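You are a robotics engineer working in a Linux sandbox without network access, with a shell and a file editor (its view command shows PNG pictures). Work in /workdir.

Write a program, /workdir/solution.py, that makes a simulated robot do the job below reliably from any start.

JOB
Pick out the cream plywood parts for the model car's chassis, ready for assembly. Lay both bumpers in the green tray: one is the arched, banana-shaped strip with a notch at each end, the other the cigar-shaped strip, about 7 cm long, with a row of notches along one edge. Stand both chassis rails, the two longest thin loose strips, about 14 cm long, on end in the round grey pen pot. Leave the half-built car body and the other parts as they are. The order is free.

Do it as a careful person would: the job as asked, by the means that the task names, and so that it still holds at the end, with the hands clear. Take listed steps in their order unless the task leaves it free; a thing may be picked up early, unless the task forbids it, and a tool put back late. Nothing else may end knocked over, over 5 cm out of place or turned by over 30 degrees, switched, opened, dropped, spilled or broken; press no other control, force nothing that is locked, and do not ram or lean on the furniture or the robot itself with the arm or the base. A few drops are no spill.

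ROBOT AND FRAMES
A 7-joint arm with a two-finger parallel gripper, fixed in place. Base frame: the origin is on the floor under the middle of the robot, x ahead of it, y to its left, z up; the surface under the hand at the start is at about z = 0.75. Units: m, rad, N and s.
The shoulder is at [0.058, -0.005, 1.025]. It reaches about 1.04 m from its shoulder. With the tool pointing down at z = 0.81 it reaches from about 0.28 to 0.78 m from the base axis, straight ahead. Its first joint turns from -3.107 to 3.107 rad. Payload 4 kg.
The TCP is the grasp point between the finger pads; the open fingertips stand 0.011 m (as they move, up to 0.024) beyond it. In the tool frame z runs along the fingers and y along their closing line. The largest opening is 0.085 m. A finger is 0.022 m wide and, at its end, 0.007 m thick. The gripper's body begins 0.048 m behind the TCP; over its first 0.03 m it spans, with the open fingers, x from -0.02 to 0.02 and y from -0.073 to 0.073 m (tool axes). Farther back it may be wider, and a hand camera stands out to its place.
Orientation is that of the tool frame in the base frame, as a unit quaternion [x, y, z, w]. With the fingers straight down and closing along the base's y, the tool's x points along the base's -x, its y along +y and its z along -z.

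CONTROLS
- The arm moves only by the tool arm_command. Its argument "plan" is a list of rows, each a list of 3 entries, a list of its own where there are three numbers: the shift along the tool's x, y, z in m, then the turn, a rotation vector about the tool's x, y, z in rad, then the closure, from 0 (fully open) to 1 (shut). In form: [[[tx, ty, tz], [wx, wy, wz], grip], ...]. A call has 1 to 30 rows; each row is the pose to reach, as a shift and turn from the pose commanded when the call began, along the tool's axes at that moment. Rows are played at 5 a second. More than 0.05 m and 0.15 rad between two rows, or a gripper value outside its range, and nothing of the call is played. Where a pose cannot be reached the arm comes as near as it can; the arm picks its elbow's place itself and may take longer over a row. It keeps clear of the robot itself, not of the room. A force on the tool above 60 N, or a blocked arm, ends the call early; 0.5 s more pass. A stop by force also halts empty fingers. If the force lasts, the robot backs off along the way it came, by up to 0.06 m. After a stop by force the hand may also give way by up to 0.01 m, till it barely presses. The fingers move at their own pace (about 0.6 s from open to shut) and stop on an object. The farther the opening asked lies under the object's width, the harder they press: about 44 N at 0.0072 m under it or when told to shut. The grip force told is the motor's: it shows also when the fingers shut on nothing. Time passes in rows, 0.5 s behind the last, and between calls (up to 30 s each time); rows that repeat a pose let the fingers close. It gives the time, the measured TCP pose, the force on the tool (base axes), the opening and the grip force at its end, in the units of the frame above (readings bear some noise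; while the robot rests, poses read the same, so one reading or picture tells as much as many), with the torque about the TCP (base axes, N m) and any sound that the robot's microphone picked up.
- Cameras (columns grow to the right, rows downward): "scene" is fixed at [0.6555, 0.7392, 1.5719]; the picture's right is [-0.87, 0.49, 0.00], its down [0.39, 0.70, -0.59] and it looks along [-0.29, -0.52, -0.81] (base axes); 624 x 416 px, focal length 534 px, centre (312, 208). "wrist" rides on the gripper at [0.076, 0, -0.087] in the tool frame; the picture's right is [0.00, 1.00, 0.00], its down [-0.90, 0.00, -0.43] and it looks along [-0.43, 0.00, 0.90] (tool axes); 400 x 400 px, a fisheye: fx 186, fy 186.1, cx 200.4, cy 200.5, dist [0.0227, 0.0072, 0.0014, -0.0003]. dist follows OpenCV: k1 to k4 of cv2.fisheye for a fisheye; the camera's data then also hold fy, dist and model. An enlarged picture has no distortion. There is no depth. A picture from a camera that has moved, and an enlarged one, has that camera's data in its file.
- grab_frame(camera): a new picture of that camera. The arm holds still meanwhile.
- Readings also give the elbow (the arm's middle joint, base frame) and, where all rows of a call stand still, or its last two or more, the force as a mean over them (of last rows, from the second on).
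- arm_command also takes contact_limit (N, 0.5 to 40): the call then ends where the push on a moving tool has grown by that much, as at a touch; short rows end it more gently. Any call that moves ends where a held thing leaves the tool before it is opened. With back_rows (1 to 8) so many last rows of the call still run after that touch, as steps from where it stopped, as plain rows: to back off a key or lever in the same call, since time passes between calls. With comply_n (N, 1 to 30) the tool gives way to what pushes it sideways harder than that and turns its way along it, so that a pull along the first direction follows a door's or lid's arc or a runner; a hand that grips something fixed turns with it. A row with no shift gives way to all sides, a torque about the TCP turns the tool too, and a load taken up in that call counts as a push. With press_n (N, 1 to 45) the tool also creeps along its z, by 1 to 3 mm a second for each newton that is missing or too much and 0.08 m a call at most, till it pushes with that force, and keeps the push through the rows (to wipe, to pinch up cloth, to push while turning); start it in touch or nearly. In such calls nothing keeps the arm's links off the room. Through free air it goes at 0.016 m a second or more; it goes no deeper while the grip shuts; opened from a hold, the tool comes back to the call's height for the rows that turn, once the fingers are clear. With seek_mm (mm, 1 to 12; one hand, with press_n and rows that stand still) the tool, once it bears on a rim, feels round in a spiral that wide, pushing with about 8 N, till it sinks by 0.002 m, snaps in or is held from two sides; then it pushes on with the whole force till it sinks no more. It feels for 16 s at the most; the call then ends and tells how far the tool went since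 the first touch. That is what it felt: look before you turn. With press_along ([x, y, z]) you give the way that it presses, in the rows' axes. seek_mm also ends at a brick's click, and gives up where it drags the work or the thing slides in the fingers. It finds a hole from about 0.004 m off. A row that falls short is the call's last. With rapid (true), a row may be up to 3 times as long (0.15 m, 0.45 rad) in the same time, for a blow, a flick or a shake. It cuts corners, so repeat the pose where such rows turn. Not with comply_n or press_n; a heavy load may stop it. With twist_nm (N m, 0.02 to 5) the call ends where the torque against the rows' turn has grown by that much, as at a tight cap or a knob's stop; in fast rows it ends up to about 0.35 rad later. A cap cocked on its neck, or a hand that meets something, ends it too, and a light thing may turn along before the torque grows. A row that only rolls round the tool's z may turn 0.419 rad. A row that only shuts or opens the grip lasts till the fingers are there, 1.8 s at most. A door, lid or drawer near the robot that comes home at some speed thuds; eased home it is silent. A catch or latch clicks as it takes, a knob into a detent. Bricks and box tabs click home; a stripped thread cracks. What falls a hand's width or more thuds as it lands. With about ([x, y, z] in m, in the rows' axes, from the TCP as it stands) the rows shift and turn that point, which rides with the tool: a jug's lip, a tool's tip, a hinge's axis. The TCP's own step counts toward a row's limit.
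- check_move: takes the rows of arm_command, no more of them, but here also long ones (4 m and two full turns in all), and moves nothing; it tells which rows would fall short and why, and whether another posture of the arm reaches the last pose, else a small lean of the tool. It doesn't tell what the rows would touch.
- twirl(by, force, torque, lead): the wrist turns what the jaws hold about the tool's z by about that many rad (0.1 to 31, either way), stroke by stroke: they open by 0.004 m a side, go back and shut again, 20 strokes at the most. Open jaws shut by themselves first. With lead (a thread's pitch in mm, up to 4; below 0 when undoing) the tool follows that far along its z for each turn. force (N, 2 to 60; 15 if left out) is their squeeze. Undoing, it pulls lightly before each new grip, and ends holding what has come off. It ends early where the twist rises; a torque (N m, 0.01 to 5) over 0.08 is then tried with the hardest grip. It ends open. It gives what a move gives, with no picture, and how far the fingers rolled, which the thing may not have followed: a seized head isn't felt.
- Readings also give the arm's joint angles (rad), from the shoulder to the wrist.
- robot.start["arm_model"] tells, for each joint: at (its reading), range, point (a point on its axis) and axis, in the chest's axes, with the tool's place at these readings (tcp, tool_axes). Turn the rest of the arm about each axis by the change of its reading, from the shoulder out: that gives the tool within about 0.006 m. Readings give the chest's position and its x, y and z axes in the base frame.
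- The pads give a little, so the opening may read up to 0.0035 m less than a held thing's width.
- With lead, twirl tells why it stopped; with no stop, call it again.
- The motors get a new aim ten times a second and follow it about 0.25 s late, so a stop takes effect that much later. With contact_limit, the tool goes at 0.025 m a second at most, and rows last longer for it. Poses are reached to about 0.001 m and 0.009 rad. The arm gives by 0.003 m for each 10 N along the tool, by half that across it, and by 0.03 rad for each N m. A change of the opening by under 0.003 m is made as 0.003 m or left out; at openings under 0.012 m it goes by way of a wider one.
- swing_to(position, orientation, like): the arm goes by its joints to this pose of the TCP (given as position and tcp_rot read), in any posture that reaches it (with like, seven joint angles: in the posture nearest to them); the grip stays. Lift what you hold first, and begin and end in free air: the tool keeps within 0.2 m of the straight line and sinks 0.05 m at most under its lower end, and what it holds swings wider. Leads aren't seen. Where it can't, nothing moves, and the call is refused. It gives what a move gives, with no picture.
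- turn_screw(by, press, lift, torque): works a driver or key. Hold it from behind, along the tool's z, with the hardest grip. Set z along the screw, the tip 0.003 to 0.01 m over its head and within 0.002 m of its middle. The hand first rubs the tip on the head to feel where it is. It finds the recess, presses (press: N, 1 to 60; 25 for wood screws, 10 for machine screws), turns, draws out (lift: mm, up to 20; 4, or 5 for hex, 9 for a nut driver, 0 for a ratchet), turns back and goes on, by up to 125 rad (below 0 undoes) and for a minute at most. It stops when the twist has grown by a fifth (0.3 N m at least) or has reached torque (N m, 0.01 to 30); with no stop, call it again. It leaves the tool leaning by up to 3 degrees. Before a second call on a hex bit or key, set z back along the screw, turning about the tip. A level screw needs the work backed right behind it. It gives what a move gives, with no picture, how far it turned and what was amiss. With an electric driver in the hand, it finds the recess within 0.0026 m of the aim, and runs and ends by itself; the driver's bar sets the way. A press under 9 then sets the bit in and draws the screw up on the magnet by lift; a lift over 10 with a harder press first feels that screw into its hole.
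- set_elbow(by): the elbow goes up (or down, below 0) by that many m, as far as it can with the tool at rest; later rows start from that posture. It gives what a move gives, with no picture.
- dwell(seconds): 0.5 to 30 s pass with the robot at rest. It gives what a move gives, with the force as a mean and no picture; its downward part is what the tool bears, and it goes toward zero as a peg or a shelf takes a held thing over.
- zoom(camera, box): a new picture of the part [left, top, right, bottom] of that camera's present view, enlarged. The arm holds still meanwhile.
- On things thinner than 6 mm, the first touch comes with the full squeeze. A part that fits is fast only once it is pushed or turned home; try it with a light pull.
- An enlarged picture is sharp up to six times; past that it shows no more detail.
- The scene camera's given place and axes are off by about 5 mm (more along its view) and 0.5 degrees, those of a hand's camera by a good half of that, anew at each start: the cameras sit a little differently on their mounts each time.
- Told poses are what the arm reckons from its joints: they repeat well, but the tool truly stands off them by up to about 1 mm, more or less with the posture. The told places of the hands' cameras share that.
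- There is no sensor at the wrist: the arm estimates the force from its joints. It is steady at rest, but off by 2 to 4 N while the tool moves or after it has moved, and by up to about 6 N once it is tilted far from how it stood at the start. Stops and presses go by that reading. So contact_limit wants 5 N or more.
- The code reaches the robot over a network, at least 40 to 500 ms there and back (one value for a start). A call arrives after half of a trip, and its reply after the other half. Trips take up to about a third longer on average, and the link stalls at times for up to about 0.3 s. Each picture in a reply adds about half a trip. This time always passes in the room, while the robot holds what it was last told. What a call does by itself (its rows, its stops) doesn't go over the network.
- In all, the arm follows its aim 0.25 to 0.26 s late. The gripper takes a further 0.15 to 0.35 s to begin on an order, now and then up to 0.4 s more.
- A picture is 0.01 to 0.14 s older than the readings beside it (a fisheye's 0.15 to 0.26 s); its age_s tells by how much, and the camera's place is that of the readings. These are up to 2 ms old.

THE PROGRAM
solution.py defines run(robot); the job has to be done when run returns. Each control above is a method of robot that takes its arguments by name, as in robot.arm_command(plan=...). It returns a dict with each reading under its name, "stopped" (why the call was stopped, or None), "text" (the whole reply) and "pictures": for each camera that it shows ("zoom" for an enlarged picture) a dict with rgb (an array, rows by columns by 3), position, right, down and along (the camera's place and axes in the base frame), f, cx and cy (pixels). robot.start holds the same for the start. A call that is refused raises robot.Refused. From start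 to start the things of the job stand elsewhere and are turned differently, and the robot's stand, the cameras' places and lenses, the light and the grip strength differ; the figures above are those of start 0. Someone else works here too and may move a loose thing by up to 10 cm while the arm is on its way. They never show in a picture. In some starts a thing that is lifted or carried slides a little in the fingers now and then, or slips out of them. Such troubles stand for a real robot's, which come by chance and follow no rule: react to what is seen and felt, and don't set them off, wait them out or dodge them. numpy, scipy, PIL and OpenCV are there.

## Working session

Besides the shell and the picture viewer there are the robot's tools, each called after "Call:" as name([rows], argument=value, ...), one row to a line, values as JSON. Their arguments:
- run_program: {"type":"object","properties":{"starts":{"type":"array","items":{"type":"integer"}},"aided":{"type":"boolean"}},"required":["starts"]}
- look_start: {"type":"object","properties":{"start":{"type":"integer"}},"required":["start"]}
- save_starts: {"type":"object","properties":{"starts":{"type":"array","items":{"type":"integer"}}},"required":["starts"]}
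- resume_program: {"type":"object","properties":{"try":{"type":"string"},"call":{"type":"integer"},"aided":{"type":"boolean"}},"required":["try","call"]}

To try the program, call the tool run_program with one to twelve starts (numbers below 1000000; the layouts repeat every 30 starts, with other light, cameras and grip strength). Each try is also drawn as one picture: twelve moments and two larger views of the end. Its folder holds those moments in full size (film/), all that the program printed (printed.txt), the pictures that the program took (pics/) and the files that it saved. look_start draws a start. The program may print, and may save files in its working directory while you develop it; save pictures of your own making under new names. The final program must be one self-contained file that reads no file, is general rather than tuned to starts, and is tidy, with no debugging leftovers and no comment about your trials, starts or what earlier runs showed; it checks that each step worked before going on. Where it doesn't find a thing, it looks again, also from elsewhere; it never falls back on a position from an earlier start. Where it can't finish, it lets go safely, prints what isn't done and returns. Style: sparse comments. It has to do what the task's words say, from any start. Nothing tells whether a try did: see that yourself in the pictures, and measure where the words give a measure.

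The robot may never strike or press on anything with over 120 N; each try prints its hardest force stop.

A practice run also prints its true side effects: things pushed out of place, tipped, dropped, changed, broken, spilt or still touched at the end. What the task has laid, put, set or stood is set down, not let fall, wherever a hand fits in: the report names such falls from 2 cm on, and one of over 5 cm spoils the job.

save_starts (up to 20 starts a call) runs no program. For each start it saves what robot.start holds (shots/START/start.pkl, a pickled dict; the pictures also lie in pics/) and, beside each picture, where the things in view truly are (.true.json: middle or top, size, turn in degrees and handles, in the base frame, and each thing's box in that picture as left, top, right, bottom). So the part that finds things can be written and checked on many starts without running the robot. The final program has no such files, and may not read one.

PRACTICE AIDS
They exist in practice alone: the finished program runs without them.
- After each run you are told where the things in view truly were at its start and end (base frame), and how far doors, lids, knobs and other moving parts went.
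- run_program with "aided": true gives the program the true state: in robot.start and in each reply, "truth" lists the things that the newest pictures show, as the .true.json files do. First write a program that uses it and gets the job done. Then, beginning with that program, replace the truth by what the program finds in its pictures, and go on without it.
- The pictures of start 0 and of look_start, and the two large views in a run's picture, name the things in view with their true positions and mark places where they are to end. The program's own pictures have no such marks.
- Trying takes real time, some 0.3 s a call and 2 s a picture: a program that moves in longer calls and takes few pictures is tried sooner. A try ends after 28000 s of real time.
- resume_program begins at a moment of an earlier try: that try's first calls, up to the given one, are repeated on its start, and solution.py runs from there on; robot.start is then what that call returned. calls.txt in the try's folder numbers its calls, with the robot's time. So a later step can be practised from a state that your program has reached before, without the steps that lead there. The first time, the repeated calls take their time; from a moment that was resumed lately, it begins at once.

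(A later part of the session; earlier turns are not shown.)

```bash
cd /workdir; cat src/c_arm.py
```

```text
# ---------------------------------------------------------------- arm

class Mishap(Exception):
    """A step did not go as planned."""


@dataclass
class Pose:
    """A TCP pose: tool x heads along yaw (not wrapped), tilt swings the fingers that way."""
    p: np.ndarray
    yaw: float
    tilt: float = 0.0
    lean: float = 0.0

    @property
    def R(self):
        return turn(self.yaw * UP) @ turn([self.lean, 0, 0]) @ turn([0, -self.tilt, 0]) * [1, -1, -1]

    def shifted(self, by):
        return replace(self, p=self.p + by)

    def unwound(self, roll=0.0):
        """The same pose, with the yaw that leaves the last joint nearest to a given roll."""
        ahead = np.arctan2(self.p[1], self.p[0]) + roll
        return replace(self, yaw=ahead + wrap(self.yaw - ahead))

    def carry(self, part):
        """A part given in the tool frame, in the base frame."""
        return part.moved(self.R, self.p)

    def take(self, part):
        return part.moved(self.R.T, -self.R.T @ self.p)


def between(poses, step, swing):
    """Poses along straight legs, at most step and swing apart; the first is left out."""
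    path = []
    for a, b in zip(poses, poses[1:]):
        u, v = (np.r_[pose.p, pose.yaw, pose.tilt, pose.lean] for pose in (a, b))
        count = max(np.linalg.norm(v[:3] - u[:3]) / step, np.linalg.norm(v[3:] - u[3:]) / swing, 1)
        path += [Pose(w[:3], *w[3:]) for w in np.linspace(u, v, int(np.ceil(count)) + 1)[1:]]
    return path


def tip_length(gap):
    """How far the fingertips stand beyond the TCP; they swing on links as they close."""
    return np.sqrt(0.0575 ** 2 - (gap / 2 - 0.0055) ** 2) - 0.033


def tip_corners(gap):
    y = gap / 2 + PAD_THICK
    return np.array(list(product((-PAD_HALF, PAD_HALF), (-y, y), [tip_length(gap)])))


def box_distance(points, low, high):
    out = np.maximum(low - points, points - high)
    return np.linalg.norm(np.maximum(out, 0), axis=-1) + np.minimum(out.max(-1), 0)


def clearance(pose, gap, obstacles, load=None):
    """The distance, up to 0.03 m, from the hand and what it holds to a cloud of points."""
    tip, y = tip_length(gap), gap / 2
    boxes = np.array([
        [[-PAD_HALF, y, tip - 0.038], [PAD_HALF, y + PAD_THICK, tip]],
        [[-PAD_HALF, y, tip - 0.045], [PAD_HALF, y + 0.013, tip - 0.007]],
        [[-0.015, 0, tip - 0.055], [0.015, y + 0.026, tip - 0.036]],
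        [[-0.019, 0, -0.047], [0.019, y + 0.041, -0.028]],
        [[-0.020, 0, -0.100], [0.020, min(y + 0.055, 0.075), -0.047]],
        [[-0.055, 0, -0.122], [0.098, 0.018, -0.081]],
        [[-0.038, 0, -0.330], [0.038, 0.038, -0.098]],
        [[0.030, 0, -0.175], [0.078, 0.047, -0.133]]])
    local = (obstacles - pose.p) @ pose.R
    local = local[(np.abs(local[:, 1]) < 0.105) & (np.abs(local[:, 0] - 0.03) < 0.15)]
    folded = np.column_stack([local[:, 0], np.abs(local[:, 1]), local[:, 2]])
    least = box_distance(folded[folded[:, 2] < tip + 0.03, None], boxes[:, 0], boxes[:, 1]).min(initial=0.03)
    if load is not None:
        half = load.shape.corners.max(0)
        inside = box_distance((local - load.centre) @ load.axes, np.r_[-half, -PLY], np.r_[half, 0])
        least = min(least, inside.min(initial=0.03))
    return least


class Kinematics:
    def __init__(self, start):
        model = start["arm_model"]
        chest, origin = np.array(start["chest axes"]).T, np.array(start["chest position"])
        self.zero = np.array(model["at"])
        self.low, self.high = np.array(model["range"]).T
        self.points = np.array(model["point"]) @ chest.T + origin
        self.axes = unit(np.array(model["axis"]) @ chest.T)
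        self.tcp = chest @ model["tcp"] + origin
        self.tool = Rotation.from_matrix(chest @ np.array(model["tool_axes"]).T).as_matrix()

    def forward(self, q):
        R, t, points, axes = np.eye(3), np.zeros(3), [], []
        for point, axis, angle in zip(self.points, self.axes, q - self.zero):
            points.append(R @ point + t)
            axes.append(R @ axis)
            R = R @ turn(axis * angle)
            t = points[-1] - R @ point
        return R @ self.tcp + t, R @ self.tool, np.array(points), np.array(axes)

    def solve(self, pose, q):
        """Joint angles near q that reach a pose, or None."""
        goal = pose.R
        for _ in range(30):
            p, R, points, axes = self.forward(q)
            error = np.r_[pose.p - p, 0.3 * cv2.Rodrigues(goal @ R.T)[0].ravel()]
            if np.linalg.norm(error) < 5e-4:
                return q
            J = np.vstack([np.cross(axes, p - points).T, 0.3 * axes.T])
            change = J.T @ np.linalg.solve(J @ J.T + 1e-4 * np.eye(6), error)
            q = np.clip(q + change * min(1, 0.4 / np.abs(change).max()), self.low + 0.03, self.high - 0.03)
        return None

    def in_reach(self, pose):
        shoulder, elbow, wrist = self.points[[1, 3, 5]]
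        span = np.linalg.norm(pose.p - pose.R[:, 2] * np.linalg.norm(self.tcp - wrist) - shoulder)
        return 0.24 < span < np.linalg.norm(elbow - shoulder) + np.linalg.norm(wrist - elbow)

    def upright(self, pose):
        """The elbow-up posture at a pose whose tool points about down."""
        ahead = np.arctan2(pose.p[1], pose.p[0] - self.points[0, 0])
        return self.solve(pose, np.array([ahead, 0.5, 0, 1.6, 0, 1.0, pose.yaw - ahead]))

    def strain(self, q):
        """A cost for joints near their ends, a stretched wrist or an elbow swung out."""
        room = np.minimum(q - self.low, self.high - q)
        return (ramp(room, 0.3, 0.03) ** 2).sum() + ramp(q[5], 0.45, 0.05) ** 2 + 0.5 * q[2] ** 2

    def trace(self, q, poses):
        """Follow legs between poses: the last posture (None if out of reach) and the worst strain."""
        worst = 0.0
        for pose in between(poses, 0.08, 0.3):
            q = self.solve(pose, q)
            if q is None:
                return None, np.inf
            worst = max(worst, self.strain(q))
        return q, worst


class Arm:
    def __init__(self, robot):
        self.robot, self.kinematics = robot, Kinematics(robot.start)
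        self.closure, self.load = 0.0, None
        self.read(robot.start)
        self.pose = self.measured

    def read(self, reply):
        self.q, self.gap = np.array(reply["joint angles"]), reply["finger_gap"]
        yaw, lean, tilt = Rotation.from_matrix(
            Rotation.from_quat(reply["tcp_rot"]).as_matrix() * [1, -1, -1]).as_euler("ZXY")
        self.measured = Pose(np.array(reply["position"]), yaw, -tilt, lean).unwound(self.q[6])

    def rows(self, path):
        R = self.pose.R
        return [[((pose.p - self.pose.p) @ R).tolist(), turn_of(R.T @ pose.R).tolist(), self.closure]
                for pose in path]

    def can_follow(self, poses):
        path = between([self.pose] + poses, 0.3, 0.7)[:30]
        try:
            return not self.robot.check_move(plan=self.rows(path)).get("would fall short")
        except self.robot.Refused:
            return True

    def play(self, path, **limits):
        """Returns why the rows were stopped, if they were."""
        reply = self.robot.arm_command(plan=self.rows(path), **limits)
        self.read(reply)
        self.pose = self.measured if reply["stopped"] else path[-1]
        if self.load is not None and self.gap < 0.005:
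            self.load = None
            raise Mishap("the part slipped out of the fingers")
        return reply["stopped"]

    def go(self, *poses, step=0.035, **limits):
        path = between([self.pose, *poses], step, 0.1)
        for k in range(0, len(path), 24):
            stopped = self.play(path[k:k + 24], **limits)
            if stopped:
                raise Mishap(stopped)
        off, askew = self.measured.p - self.pose.p, turn_of(self.measured.R.T @ self.pose.R)
        if np.linalg.norm(off) > 0.005 or np.linalg.norm(askew) > 0.04:
            self.pose = self.measured
            raise Mishap("the arm fell short")

    def touch(self, goal, early, late):
        """Go down to a pose, by feel from early above it to late under it: the height of the touch."""
        self.go(goal.shifted(early * UP), step=0.012)
        path = between([self.pose, goal.shifted(-late * UP)], 0.001, 0.1)
        for k in range(0, len(path), 30):
            if self.play(path[k:k + 30], contact_limit=5):
                self.pose = replace(goal, p=at_height(goal.p, self.measured.p[2]))
                return self.measured.p[2] - goal.p[2]
        return None

    def grip(self, gap):
        self.closure = float(np.clip(1 - gap / FULL_GAP, 0, 1))
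        self.play([self.pose])

    def release(self, gap):
        self.load = None
        self.grip(gap)
        if self.gap < gap - 0.003:
            self.grip(gap)

    def swing(self, pose):
        """Go by the joints to the upright posture at a pose; False if that can't be done."""
        q = self.kinematics.upright(pose)
        if q is None:
            return False
        try:
            reply = self.robot.swing_to(position=pose.p.tolist(), like=q.tolist(),
                                        orientation=Rotation.from_matrix(pose.R).as_quat().tolist())
        except self.robot.Refused:
            return False
        self.read(reply)
        self.pose = self.measured if reply["stopped"] else pose.unwound(self.q[6])
        return not reply["stopped"]
```

```bash
cd /workdir; cat src/d_job.py
```

```text
# ---------------------------------------------------------------- grasps and placements

LOOK_HEIGHT = TABLE + 0.205
HOVER = 0.03
RAIL_LEAN = np.radians(14)
SURE = 0.88


@dataclass
class Grasp:
    along: float
    facing: int
    tilt: float
    lean: float

    def on(self, part):
        """The pose with the fingertips on the part's bed, the opening for it, and the width held."""
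        reach = min(2 * PAD_HALF, 0.0025 / max(abs(np.sin(self.tilt)), 1e-3))
        edge = part.shape.edge
        across = edge[np.abs(edge[:, 0] - self.along) < reach / 2 + 0.001, 1]
        width = np.ptp(across)
        gap = width + (0.008 if self.lean or part.shape is not RAIL else 0.012)
        pose = Pose(np.zeros(3), part.yaw + (np.pi if self.facing < 0 else 0), self.tilt, self.lean)
        pinch = np.array([np.sign(self.tilt) * (reach / 2 - PAD_HALF), 0, tip_length(gap)])
        p = part.points(np.array([self.along, across.min() + width / 2])) - pose.R @ pinch
        p[2] = part.centre[2] - PLY - (tip_corners(gap) @ pose.R[2]).min()
        return replace(pose, p=p).unwound(), gap, width


def grasp_options(shape):
    """Grasps with their costs: a bumper by its middle, a rail by one end with the hand leaning back."""
    leans = [(0, 0), (5, 2.5), (-5, 2.5)]
    if shape is RAIL:
        spots = [(-0.057, 1, 0), (0.061, -1, 0.15)]
        tilts = [(30, 0), (20, 0.3), (38, 0.5), (10, 1.2)]
    else:
        spots = [(x / 1000, facing, (x / 14) ** 2)
                 for x in (0, 4, -4, 8, -8, 12, -12, 18, -18) for facing in (1, -1)]
        tilts = [(a, abs(a) / 25) for a in (0, 5, -5, 10, -10, 18, -18, 28, -28)]
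    return [(a + b + c, Grasp(along, facing, np.radians(tilt), np.radians(lean)))
            for (along, facing, a), (tilt, b), (lean, c) in product(spots, tilts, leans)]


def shortfall(distance, wanted):
    """A cost that is zero from the wanted distance on and large at a collision."""
    lack = max(1 - distance / wanted, 0)
    return 3 * lack ** 2 + 4 * (distance < 0.001)


def cheapest(options, extra, tries):
    """Rank (cost, option) pairs, working out the extra cost only where it could matter."""
    ranked = []
    for cost, option in sorted(options, key=lambda pair: pair[0])[:tries]:
        if len(ranked) > 2 and cost > ranked[2][0] - 0.3 or ranked and ranked[0][0] < cost - 0.5:
            break
        more = extra(option)
        if np.isfinite(more):
            ranked = sorted(ranked + [(cost + more, option)], key=lambda pair: pair[0])
    return ranked


def lay_options(tray, held, level, laid):
    """Poses that lay a held bumper in the tray, with their costs; level has it lying flat."""
    gap = 0.024
    slots = [(side * 0.026, 0, yaw) for side in (1, -1) for yaw in np.radians([55, 70, 110, 125])]
    slots += [(0, side * 0.017, 0) for side in (1, -1)]
    if len(laid):
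        slots += [(x, y, yaw) for x, y, yaw in product((-0.034, -0.017, 0.017, 0.034), (-0.018, 0, 0.018),
                                                       np.radians([0, 30, 60, 90, 120, 150]))]
    obstacles = np.vstack([tray.walls(), laid])
    options = []
    for (x, y, yaw), flip, (tip, cost) in product(slots, (0, np.pi), ((0, 0), (0.15, 3), (-0.15, 3))):
        pose = Pose(np.zeros(3), tray.yaw + yaw + flip, level.tilt + tip, level.lean)
        part = pose.carry(held)
        lowest = min(part.outline()[:, 2].min() - PLY, (tip_corners(0.016) @ pose.R[2]).min())
        p = at_height(tray.points([x, y], 0) - part.centre, TRAY_FLOOR - lowest)
        pose = replace(pose, p=p).unwound()
        room = min(tray.room(pose.carry(held).outline()).min(), clearance(pose, gap, obstacles, held))
        options.append((cost + shortfall(room, 0.011), pose))
    return options


def stand_options(pot, held, standing):
    """Poses that set a held rail's free end on the pot's floor, its top leaning near the far rim."""
    way = held.axes[:, 0] * np.sign(held.axes[0, 0] * 0.8 + held.axes[2, 0] * 0.6)
    foot = held.centre + way * RAIL.length / 2 - held.axes[:, 2] * PLY / 2
    tilt = -np.arctan2(way[0], way[2]) + RAIL_LEAN
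    others = np.vstack([np.linspace(a, b, 40) for a, b in standing] + [np.zeros((0, 3))])
    ahead = np.arctan2(pot[1], pot[0])
    options = []
    for bearing, (aside, forward) in product(np.radians(np.arange(-165, 166, 15)),
                                             ((0.011, 0.002), (-0.011, 0.002), (0.014, -0.01), (-0.014, -0.01))):
        pose = Pose(np.zeros(3), ahead + bearing, tilt)
        spot = at_height(pot, POT_FLOOR) - forward * heading(pose.yaw) + aside * heading(pose.yaw + np.pi / 2)
        pose = replace(pose, p=spot - pose.R @ foot)
        room = min(clearance(pose.shifted(up * UP), 0.024, others, held) for up in (0, 0.03, 0.06, 0.09))
        options.append((shortfall(room - 0.006, 0.016) + 0.5 * (forward < 0), pose))
    return options


# ---------------------------------------------------------------- the job

class Job:
    def __init__(self, robot):
        self.robot, self.arm = robot, Arm(robot)
        self.kinematics = self.arm.kinematics
        self.home = self.arm.pose
        self.first = self.arm.pose, robot.start["pictures"]
        self.offset, self.calibrated = np.zeros(3), False
        self.table = table_outline([View(picture) for picture in robot.start["pictures"].values()])
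        self.grid = Grid(np.maximum(self.table.min(0), -REACH) - 0.04,
                         np.minimum(self.table.max(0), REACH) + 0.04, 0.003)
        self.area = self.workspace(self.grid)
        self.levels = np.linspace(TRAY_TOP + 0.004, CLUTTER_TOP, 9)
        self.solid = np.array([self.grid.fill(self.table)] * len(self.levels))
        self.pot = self.tray = self.view = None
        self.fresh, self.leads = set(), {}
        self.laid, self.standing, self.stood = set(), [], 0
        self.origin = None

    def workspace(self, grid):
        top = ndimage.binary_dilation(grid.fill(self.table), iterations=int(0.02 / grid.step))
        return top & (np.linalg.norm(grid.xy, axis=-1) < REACH)

    # -- looking

    def wrist_view(self, picture):
        tool = self.arm.measured.R
        return View(picture, tool @ self.offset, tool)

    def zoom(self, points):
        """A wrist close-up that takes in some points."""
        pose, pictures = self.first
        now = self.arm.measured
        then = (points - now.p - now.R @ self.offset) @ now.R @ pose.R.T + pose.p
        view = View(pictures["wrist"])
        uv, size = view.pixels(then), np.array(view.blue.shape[::-1])
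        half = np.clip(np.ptp(uv, axis=0).max() / 2 + 4, 20, 0.3 * size[0])
        middle = np.clip((uv.min(0) + uv.max(0)) / 2, half + 12, size - half - 12)
        box = [int(v) for v in np.r_[middle - half, middle + half]]
        return self.wrist_view(self.robot.zoom(camera="wrist", box=box)["pictures"]["zoom"])

    def zoom_around(self, centre, radius):
        return self.zoom(at_height(centre, FACE) + radius * circle(16))

    def calibrate(self):
        pads = np.vstack([tip_corners(FULL_GAP), tip_corners(0.02) + [0.008, 0, 0]])
        self.offset, views, gaps = np.zeros(3), [], []
        for gap in (FULL_GAP, 0.026):
            self.arm.grip(gap)
            views.append(self.zoom(self.arm.measured.p + pads @ self.arm.measured.R.T))
            gaps.append(self.arm.gap)
        offset, score = camera_offset(*views, gaps, self.arm.measured.p)
        if score > 0.5:
            self.offset, self.calibrated = offset, True

    def glance(self):
        """A wide wrist picture: it clears free space and brings pot and tray up to date."""
        view = self.view = self.wrist_view(self.robot.grab_frame(camera="wrist")["pictures"]["wrist"])
        self.carve(view)
        grid = Grid.around(view.eye, 0.3, 0.003)
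        allowed = self.workspace(grid)
        self.fresh = set()
        pot = find_pot(view, grid, allowed)
        if pot and pot[1] > 1.15:
            if self.pot is not None:
                shift = at_height(pot[0] - self.pot, 0)
                self.standing = [(foot + shift, top + shift) for foot, top in self.standing]
            self.pot, self.leads["pot"] = pot[0], [pot[0]]
            self.fresh.add("pot")
        tray = find_tray(view, grid, allowed)
        if tray:
            if self.tray is not None:
                tray.yaw = self.tray.yaw + wrap(2 * (tray.yaw - self.tray.yaw)) / 2
            self.tray, self.leads["tray"] = tray, [tray.centre]
            self.fresh.add("tray")

    def carve(self, view):
        """Space is free along every ray that ends on the table or on something small."""
        grid = Grid.around(view.eye, 0.45, 0.0015)
        ground = at_height(grid.xy, FACE)
        seen = view.sees(ground) & (np.linalg.norm(ground - view.eye, axis=-1) < 0.5)
        low = view.top(np.maximum(view.bare, view.green), grid, FACE) > 0.5
        inland = ndimage.binary_erosion(grid.fill(self.table), iterations=20, border_value=1)
        labels, _ = ndimage.label(ndimage.binary_opening(~((low | ~inland) & seen)))
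        free = (np.bincount(labels.ravel()) * grid.step ** 2 < 0.002)[labels] | (labels == 0)
        free = (ndimage.binary_erosion(free) & seen).astype(np.uint8)
        for layer, z in zip(self.solid, self.levels):
            cells = (view.onto(at_height(self.grid.xy, z), FACE)[..., :2] - grid.low) / grid.step
            layer &= cv2.remap(free, cells.astype(np.float32), None, cv2.INTER_NEAREST) == 0

    def survey(self):
        """Note where the scene camera suggests to look for each thing."""
        whole = View(self.robot.grab_frame(camera="scene")["pictures"]["scene"])
        pot, tray = find_pot(whole, self.grid, self.area), find_tray(whole, self.grid, self.area)
        self.leads["pot"] = [pot[0]] if pot and pot[1] > 0.7 else []
        self.leads["tray"] = [tray.centre] if tray else []
        ground, size = at_height(self.grid.xy[self.area], FACE), np.array(whole.blue.shape[::-1])
        ground = ground[whole.sees(ground)]
        uv = whole.pixels(ground)
        span = size * np.clip(0.0013 / whole.grain(ground.mean(0)), 0.4, 0.6)
        low, high = np.minimum(uv.min(0), size - span), np.maximum(uv.max(0) - span, 0)
        starts = [np.linspace(a, b, int(np.ceil(max(b - a, 0) / (0.7 * s))) + 1) for a, b, s in zip(low, high, span)]
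        found = []
        for corner in product(*starts):
            inside = np.all((uv > corner) & (uv < corner + span), 1)
            if inside.mean() < 0.04:
                continue
            box = [int(v) for v in np.r_[corner, corner + span]]
            view = View(self.robot.zoom(camera="scene", box=box)["pictures"]["zoom"])
            grid = Grid(ground[inside].min(0) - 0.03, ground[inside].max(0) + 0.03, 0.002)
            for shape in (RAIL, CIGAR, BANANA):
                found += find_parts(view, shape, grid, 3, self.workspace(grid))
        for shape in (RAIL, CIGAR, BANANA):
            spots = []
            for part in sorted((p for p in found if p.shape is shape and p.score > 0.7), key=lambda p: -p.score):
                if all(np.linalg.norm(part.centre - spot) > 0.015 for spot in spots):
                    spots.append(part.centre)
            self.leads[shape] = spots[:3]

    def rise(self, height):
        if self.arm.pose.p[2] < height - 0.001:
            self.arm.go(replace(self.arm.pose, p=at_height(self.arm.pose.p, height)))

    def look_at(self, spot):
        """Bring the wrist camera over a spot and glance."""
        arm = self.arm
        height = LOOK_HEIGHT + (0.05 if arm.load is not None and arm.load.shape is RAIL else 0)
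        ahead = np.arctan2(spot[1], spot[0])
        radius = np.clip(np.hypot(*spot[:2]) - 0.076, 0.33, 0.7)
        pose = Pose(at_height(radius * heading(ahead), height), ahead)
        self.rise(height)
        if arm.load is None and (abs(arm.q[2]) > 0.5 or abs(arm.q[4]) > 1.7):
            self.rise(height + 0.05)
            arm.swing(pose.shifted(0.05 * UP))
        arm.go(pose)
        if not self.calibrated and arm.load is None:
            self.calibrate()
        self.glance()

    def places(self, thing):
        """Where to look: where it was seen last, where the scene camera has it now, then everywhere."""
        yield from list(self.leads.get(thing, []))[:1]
        self.look_at(self.home.p)
        self.rise(self.home.p[2])
        self.survey()
        yield from list(self.leads[thing])
        ring = [r * heading(a) for r, step in ((0.42, 0.6), (0.68, 0.33)) for a in np.arange(-2, 2, step)]
        table = self.table.astype(np.float32)
        yield from sorted((p for p in ring if cv2.pointPolygonTest(table, tuple(p[:2]), False) > 0),
                          key=lambda p: np.arctan2(p[1], p[0]))

    def locate(self, name):
        """Find the pot or the tray and look at it from above."""
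        for spot in self.places(name):
            self.look_at(spot)
            if name in self.fresh and np.linalg.norm(self.leads[name][0] - spot[:2]) > 0.04:
                self.look_at(self.leads[name][0])
            if name in self.fresh:
                return
        raise Mishap(f"the {name} was not found")

    def inspect(self, shape, spot):
        """A close-up of a spot: the part if it lies there, and the view."""
        view = self.zoom_around(spot, shape.length / 2 + 0.028)
        grid = Grid.around(spot, shape.length / 2 + 0.04, 0.001)
        parts = find_parts(view, shape, grid, 2)
        return (parts[0] if parts and parts[0].score > SURE else None), view

    def find(self, shape):
        """Find a loose part and look at it from above: (part, view), or None."""
        for spot in self.places(shape):
            self.look_at(spot)
            grid = Grid.around(spot, 0.24, 0.002)
            hints = [p.centre for p in find_parts(self.view, shape, grid, 5, self.workspace(grid)) if p.score > 0.7]
            for hint in hints[:2] + [spot]:
                part, view = self.inspect(shape, hint)
                if part and np.linalg.norm(part.centre[:2] - spot[:2]) > 0.05:
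                    self.look_at(part.centre)
                    part, view = self.inspect(shape, part.centre)
                    if not part:
                        break
                if part:
                    others = [p for p in self.leads[shape] if np.linalg.norm(p - part.centre) > 0.035]
                    self.leads[shape] = [part.centre] + others
                    return part, view
        return None

    # -- planning

    def obstacles(self, with_pot=True):
        """Points on all that stands higher than a flat part."""
        shell = self.solid & ~ndimage.binary_erosion(self.solid)
        shell[:, ::2, ::2] = shell[:, 1::2, 1::2] = False
        level, row, col = np.nonzero(shell)
        cloud = np.column_stack([self.grid.xy[row, col], self.levels[level]])
        clouds = []
        if self.pot is not None:
            cloud = cloud[np.linalg.norm(cloud[:, :2] - self.pot, axis=1) > POT_RADIUS + 0.008]
            if with_pot:
                clouds += [at_height(self.pot, z) + POT_RADIUS * circle(48) for z in np.linspace(FACE, POT_TOP, 14)]
                clouds += [at_height(self.pot, POT_TOP) + r * circle(24) for r in (0.01, 0.02, 0.03)]
                clouds += [np.linspace(foot, top, 30) for foot, top in self.standing]
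        if self.tray is not None:
            clouds.append(self.tray.walls())
        return np.vstack([cloud] + clouds)

    def litter(self, view, part):
        """Points on the flat things round a part."""
        grid = Grid.around(part.centre, part.shape.length / 2 + 0.03, 0.001)
        z = part.centre[2]
        taken = (view.top(np.maximum(view.bare, view.green), grid, z) < 0.5) & view.sees(at_height(grid.xy, z))
        own = ndimage.binary_dilation(grid.fill(part.outline()), iterations=3)
        taken = ndimage.binary_opening(taken & ~own & (view.top(view.cream, grid, z) > 0.4))
        taken[::2, ::2] = taken[1::2, 1::2] = False
        return at_height(grid.xy[taken], z - 0.001)

    def route(self, start, goal, gap, load, obstacles):
        """The lowest way from one pose to another that keeps clear of everything."""
        for lift in (0, 0.025, 0.05, 0.08, 0.11, 0.15, 0.2, 0.25):
            z = min(start.p[2], goal.p[2]) + lift
            way = [replace(pose, p=at_height(pose.p, max(z, pose.p[2]))) for pose in (start, goal)]
            if all(clearance(pose, gap, obstacles, load) > 0.011 and
                   (load is None or pose.carry(load).outline()[:, 2].min() > TABLE + 0.02)
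                   for pose in between(way, 0.012, 0.08)):
                break
        return way + [goal]

    def deliveries(self, start, q, held, level):
        """Ranked poses that put a held part in its place, the arm coming from start in posture q."""
        if held.shape is RAIL:
            options, above = stand_options(self.pot, held, self.standing), 0.15
        else:
            options, above = lay_options(self.tray, held, level, self.contents()), HOVER
        obstacles = self.obstacles(with_pot=held.shape is not RAIL)

        def extra(pose):
            strain = self.kinematics.trace(q, [start, pose.shifted(above * UP), pose])[1]
            room = clearance(pose, 0.024, obstacles)
            return strain + shortfall(room, 0.01) + 0.05 * abs(pose.yaw - start.yaw)

        return cheapest(options, extra, 150)

    def contents(self):
        """Points on what already lies in the tray."""
        return np.vstack([self.tray.points(p, TRAY_FLOOR + PLY) for p in self.tray_points] + [np.zeros((0, 3))])

    def choose_grasp(self, part, view, failed):
        arm, litter, obstacles = self.arm, self.litter(view, part), self.obstacles()
        obstacles = obstacles[np.linalg.norm(obstacles[:, :2] - part.centre[:2], axis=1) < 0.3]
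        options = []
        for cost, grasp in grasp_options(part.shape):
            pose, gap, _ = grasp.on(part)
            if self.kinematics.in_reach(pose):
                options.append((cost + failed.count(grasp) + shortfall(clearance(pose, gap, litter), 0.004)
                                + shortfall(clearance(pose, gap, obstacles), 0.012), grasp))
        plans = {}

        def extra(grasp):
            pose = grasp.on(part)[0]
            lifted = pose.shifted(HOVER * UP)
            q, strain = self.kinematics.trace(arm.q, [arm.pose, pose.shifted(0.12 * UP), pose, lifted])
            ends = self.deliveries(lifted, q, pose.take(part), pose) if q is not None else []
            if not ends:
                return np.inf
            plans[id(grasp)] = [pose.shifted(0.12 * UP), pose, pose.shifted(0.12 * UP)]
            return strain + ends[0][0]

        for _, grasp in cheapest(options, extra, 400):
            if arm.can_follow(plans[id(grasp)]):
                return grasp
        raise Mishap(f"no way to take the {part.shape.name}")

    # -- handling

    def pick(self, part, grasp, trust):
        arm = self.arm
        pose, gap, _ = grasp.on(part)
        arm.grip(gap)
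        hover = pose.shifted(HOVER * UP)
        high = replace(pose, p=at_height(pose.p, arm.pose.p[2]))
        if self.kinematics.trace(arm.q, [arm.pose, high])[0] is None:
            high = pose.shifted(0.12 * UP)
        arm.go(high, pose.shifted(0.11 * UP))
        pot = self.pot
        self.glance()
        if np.linalg.norm(self.pot - pot) > 0.012 and clearance(pose, gap, self.obstacles()) < 0.01:
            raise Mishap("the pot was moved into the way")
        arm.go(hover, step=0.025)
        seen = fit_lying(self.zoom(part.outline() + (part.outline() - part.centre) * 0.3), part)
        if seen.score > SURE - 0.08:
            part = seen
        elif not trust:
            raise Mishap(f"the {part.shape.name} is not where it was")
        if abs(part.centre[2] - FACE) < 0.002:
            part = replace(part, centre=at_height(part.centre, FACE))
        pose, gap, width = grasp.on(part)
        pose.yaw = hover.yaw + wrap(pose.yaw - hover.yaw)
        arm.go(pose.shifted(HOVER * UP))
        height = arm.touch(pose, 0.005, 0.005)
        if height is not None and height > 0.002 and not trust:
            raise Mishap("a finger came down on something")
        arm.grip(0)
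        if not width - 0.005 < arm.gap < width + 0.005:
            arm.release(gap)
            raise Mishap(f"the fingers missed the {part.shape.name}")
        self.origin = arm.pose
        arm.load = arm.pose.take(part)
        arm.go(arm.pose.shifted(HOVER * UP), step=0.008)
        self.check_load()

    def check_load(self):
        """See how the part sits in the fingers now."""
        arm = self.arm
        part = arm.measured.carry(arm.load)
        view = self.zoom(part.outline() + (part.outline() - part.centre) * 0.35)
        R = arm.measured.R
        pivot = arm.measured.p + R @ [-PAD_HALF * np.sign(self.origin.tilt), 0, tip_length(arm.gap)]
        seen = fit_held(view, part, pivot, R[:, 1])
        if seen.score > 0.7:
            arm.load = arm.measured.take(seen)

    def deliver(self):
        arm = self.arm
        rail = arm.load.shape is RAIL
        name, above = ("pot", 0.125) if rail else ("tray", HOVER)
        if rail and self.standing:
            above += 0.025
        for _ in range(6):
            ends = self.deliveries(arm.pose, arm.q, arm.load, self.origin)
            ways = ((goal, self.route(arm.pose, goal.shifted(above * UP), arm.gap, arm.load, self.obstacles()))
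                    for _, goal in ends)
            goal, way = next(((g, w) for g, w in ways if arm.can_follow(w + [g])), (None, None))
            if goal is None:
                raise Mishap(f"no way into the {name}")
            if np.linalg.norm(goal.p[:2] - arm.pose.p[:2]) < 0.03 and abs(goal.yaw - arm.pose.yaw) < 0.1 and name in self.fresh:
                arm.go(goal.shifted(above * UP), step=0.02)
                return self.stand(goal) if rail else self.lay(goal)
            arm.go(*way, step=0.02)
            self.check_load()
            self.glance()
            if name not in self.fresh:
                self.locate(name)
        raise Mishap(f"could not line up with the {name}")

    def lay(self, goal):
        arm = self.arm
        height = arm.touch(goal, 0.006, 0.004)
        if height is not None and height > 0.004:
            raise Mishap("the bumper met something above the tray's floor")
        arm.release(arm.gap + 0.008)
        arm.go(arm.pose.shifted(0.04 * UP), step=0.012)

    def stand(self, goal):
        arm = self.arm
        height = arm.touch(goal, 0.01, 0.008)
        part = arm.pose.carry(arm.load)
        ends = part.points(np.array([[-0.5, 0], [0.5, 0]]) * RAIL.length)
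        self.standing.append(tuple(ends[np.argsort(ends[:, 2])]))
        arm.release(0.026)
        self.stood += 1
        arm.go(arm.pose.shifted(-0.05 * arm.pose.R[:, 2]), step=0.012)

    def recover(self):
        """Put back whatever is held and take the hand up."""
        arm = self.arm
        try:
            if arm.load is not None:
                arm.go(arm.pose.shifted(0.03 * UP))
                back = self.origin.shifted(HOVER * UP)
                arm.go(*self.route(arm.pose, back, arm.gap, arm.load, self.obstacles()), step=0.02)
                arm.touch(self.origin, 0.01, 0.003)
                arm.release(arm.gap + 0.01)
            self.rise(LOOK_HEIGHT)
        except (Mishap, self.robot.Refused) as trouble:
            print("while backing off:", trouble)

    def check_tray(self):
        self.locate("tray")
        view = self.zoom_around(self.tray.centre, 0.08)
        grid = Grid.around(self.tray.centre, 0.09, 0.001)
        self.laid, self.tray_points = set(), []
        for shape in (CIGAR, BANANA):
            for part in find_parts(view, shape, grid, 2)[:1]:
                if part.score > SURE - 0.05:
                    self.leads[shape] = [part.centre]
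                    if self.tray.room(part.outline()).min() > -0.002:
                        self.laid.add(shape)
                        self.tray_points.append((part.outline() - at_height(self.tray.centre, 0)) @ turn(self.tray.yaw * UP))

    def check_pot(self):
        self.locate("pot")
        view = self.zoom(at_height(self.pot, POT_TOP + 0.04) + 0.065 * circle(16))
        found = find_standing(view, self.pot)
        if len(found) >= self.stood:
            self.standing, self.stood = found, len(found)

    def fetch(self, shape):
        """Bring one loose part of a shape to its place."""
        failed, last = [], None
        for _ in range(6):
            try:
                found = self.find(shape)
                if found is None:
                    return False
                part, view = found
                if shape is not RAIL and self.tray.room(part.outline()).min() > -0.002:
                    return True
                unmoved = last is not None and np.linalg.norm(part.centre - last) < 0.003
                last = part.centre
                grasp = self.choose_grasp(part, view, failed if unmoved else [])
                failed.append(grasp)
                self.pick(part, grasp, unmoved)
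                self.deliver()
                self.leads[shape] = self.leads[shape][1:]
                return True
            except (Mishap, self.robot.Refused) as trouble:
                print(f"{shape.name}: {trouble}; trying again")
                self.recover()
        return False

    def run(self):
        self.survey()
        self.check_tray()
        self.check_pot()
        for shape in (CIGAR, BANANA):
            self.fetch(shape)
            self.check_tray()
        for _ in range(2):
            self.fetch(RAIL)
            self.check_pot()
        print("laid", [s.name for s in self.laid], "stood", self.stood, len(self.standing))


def run(robot):
    Job(robot).run()
```

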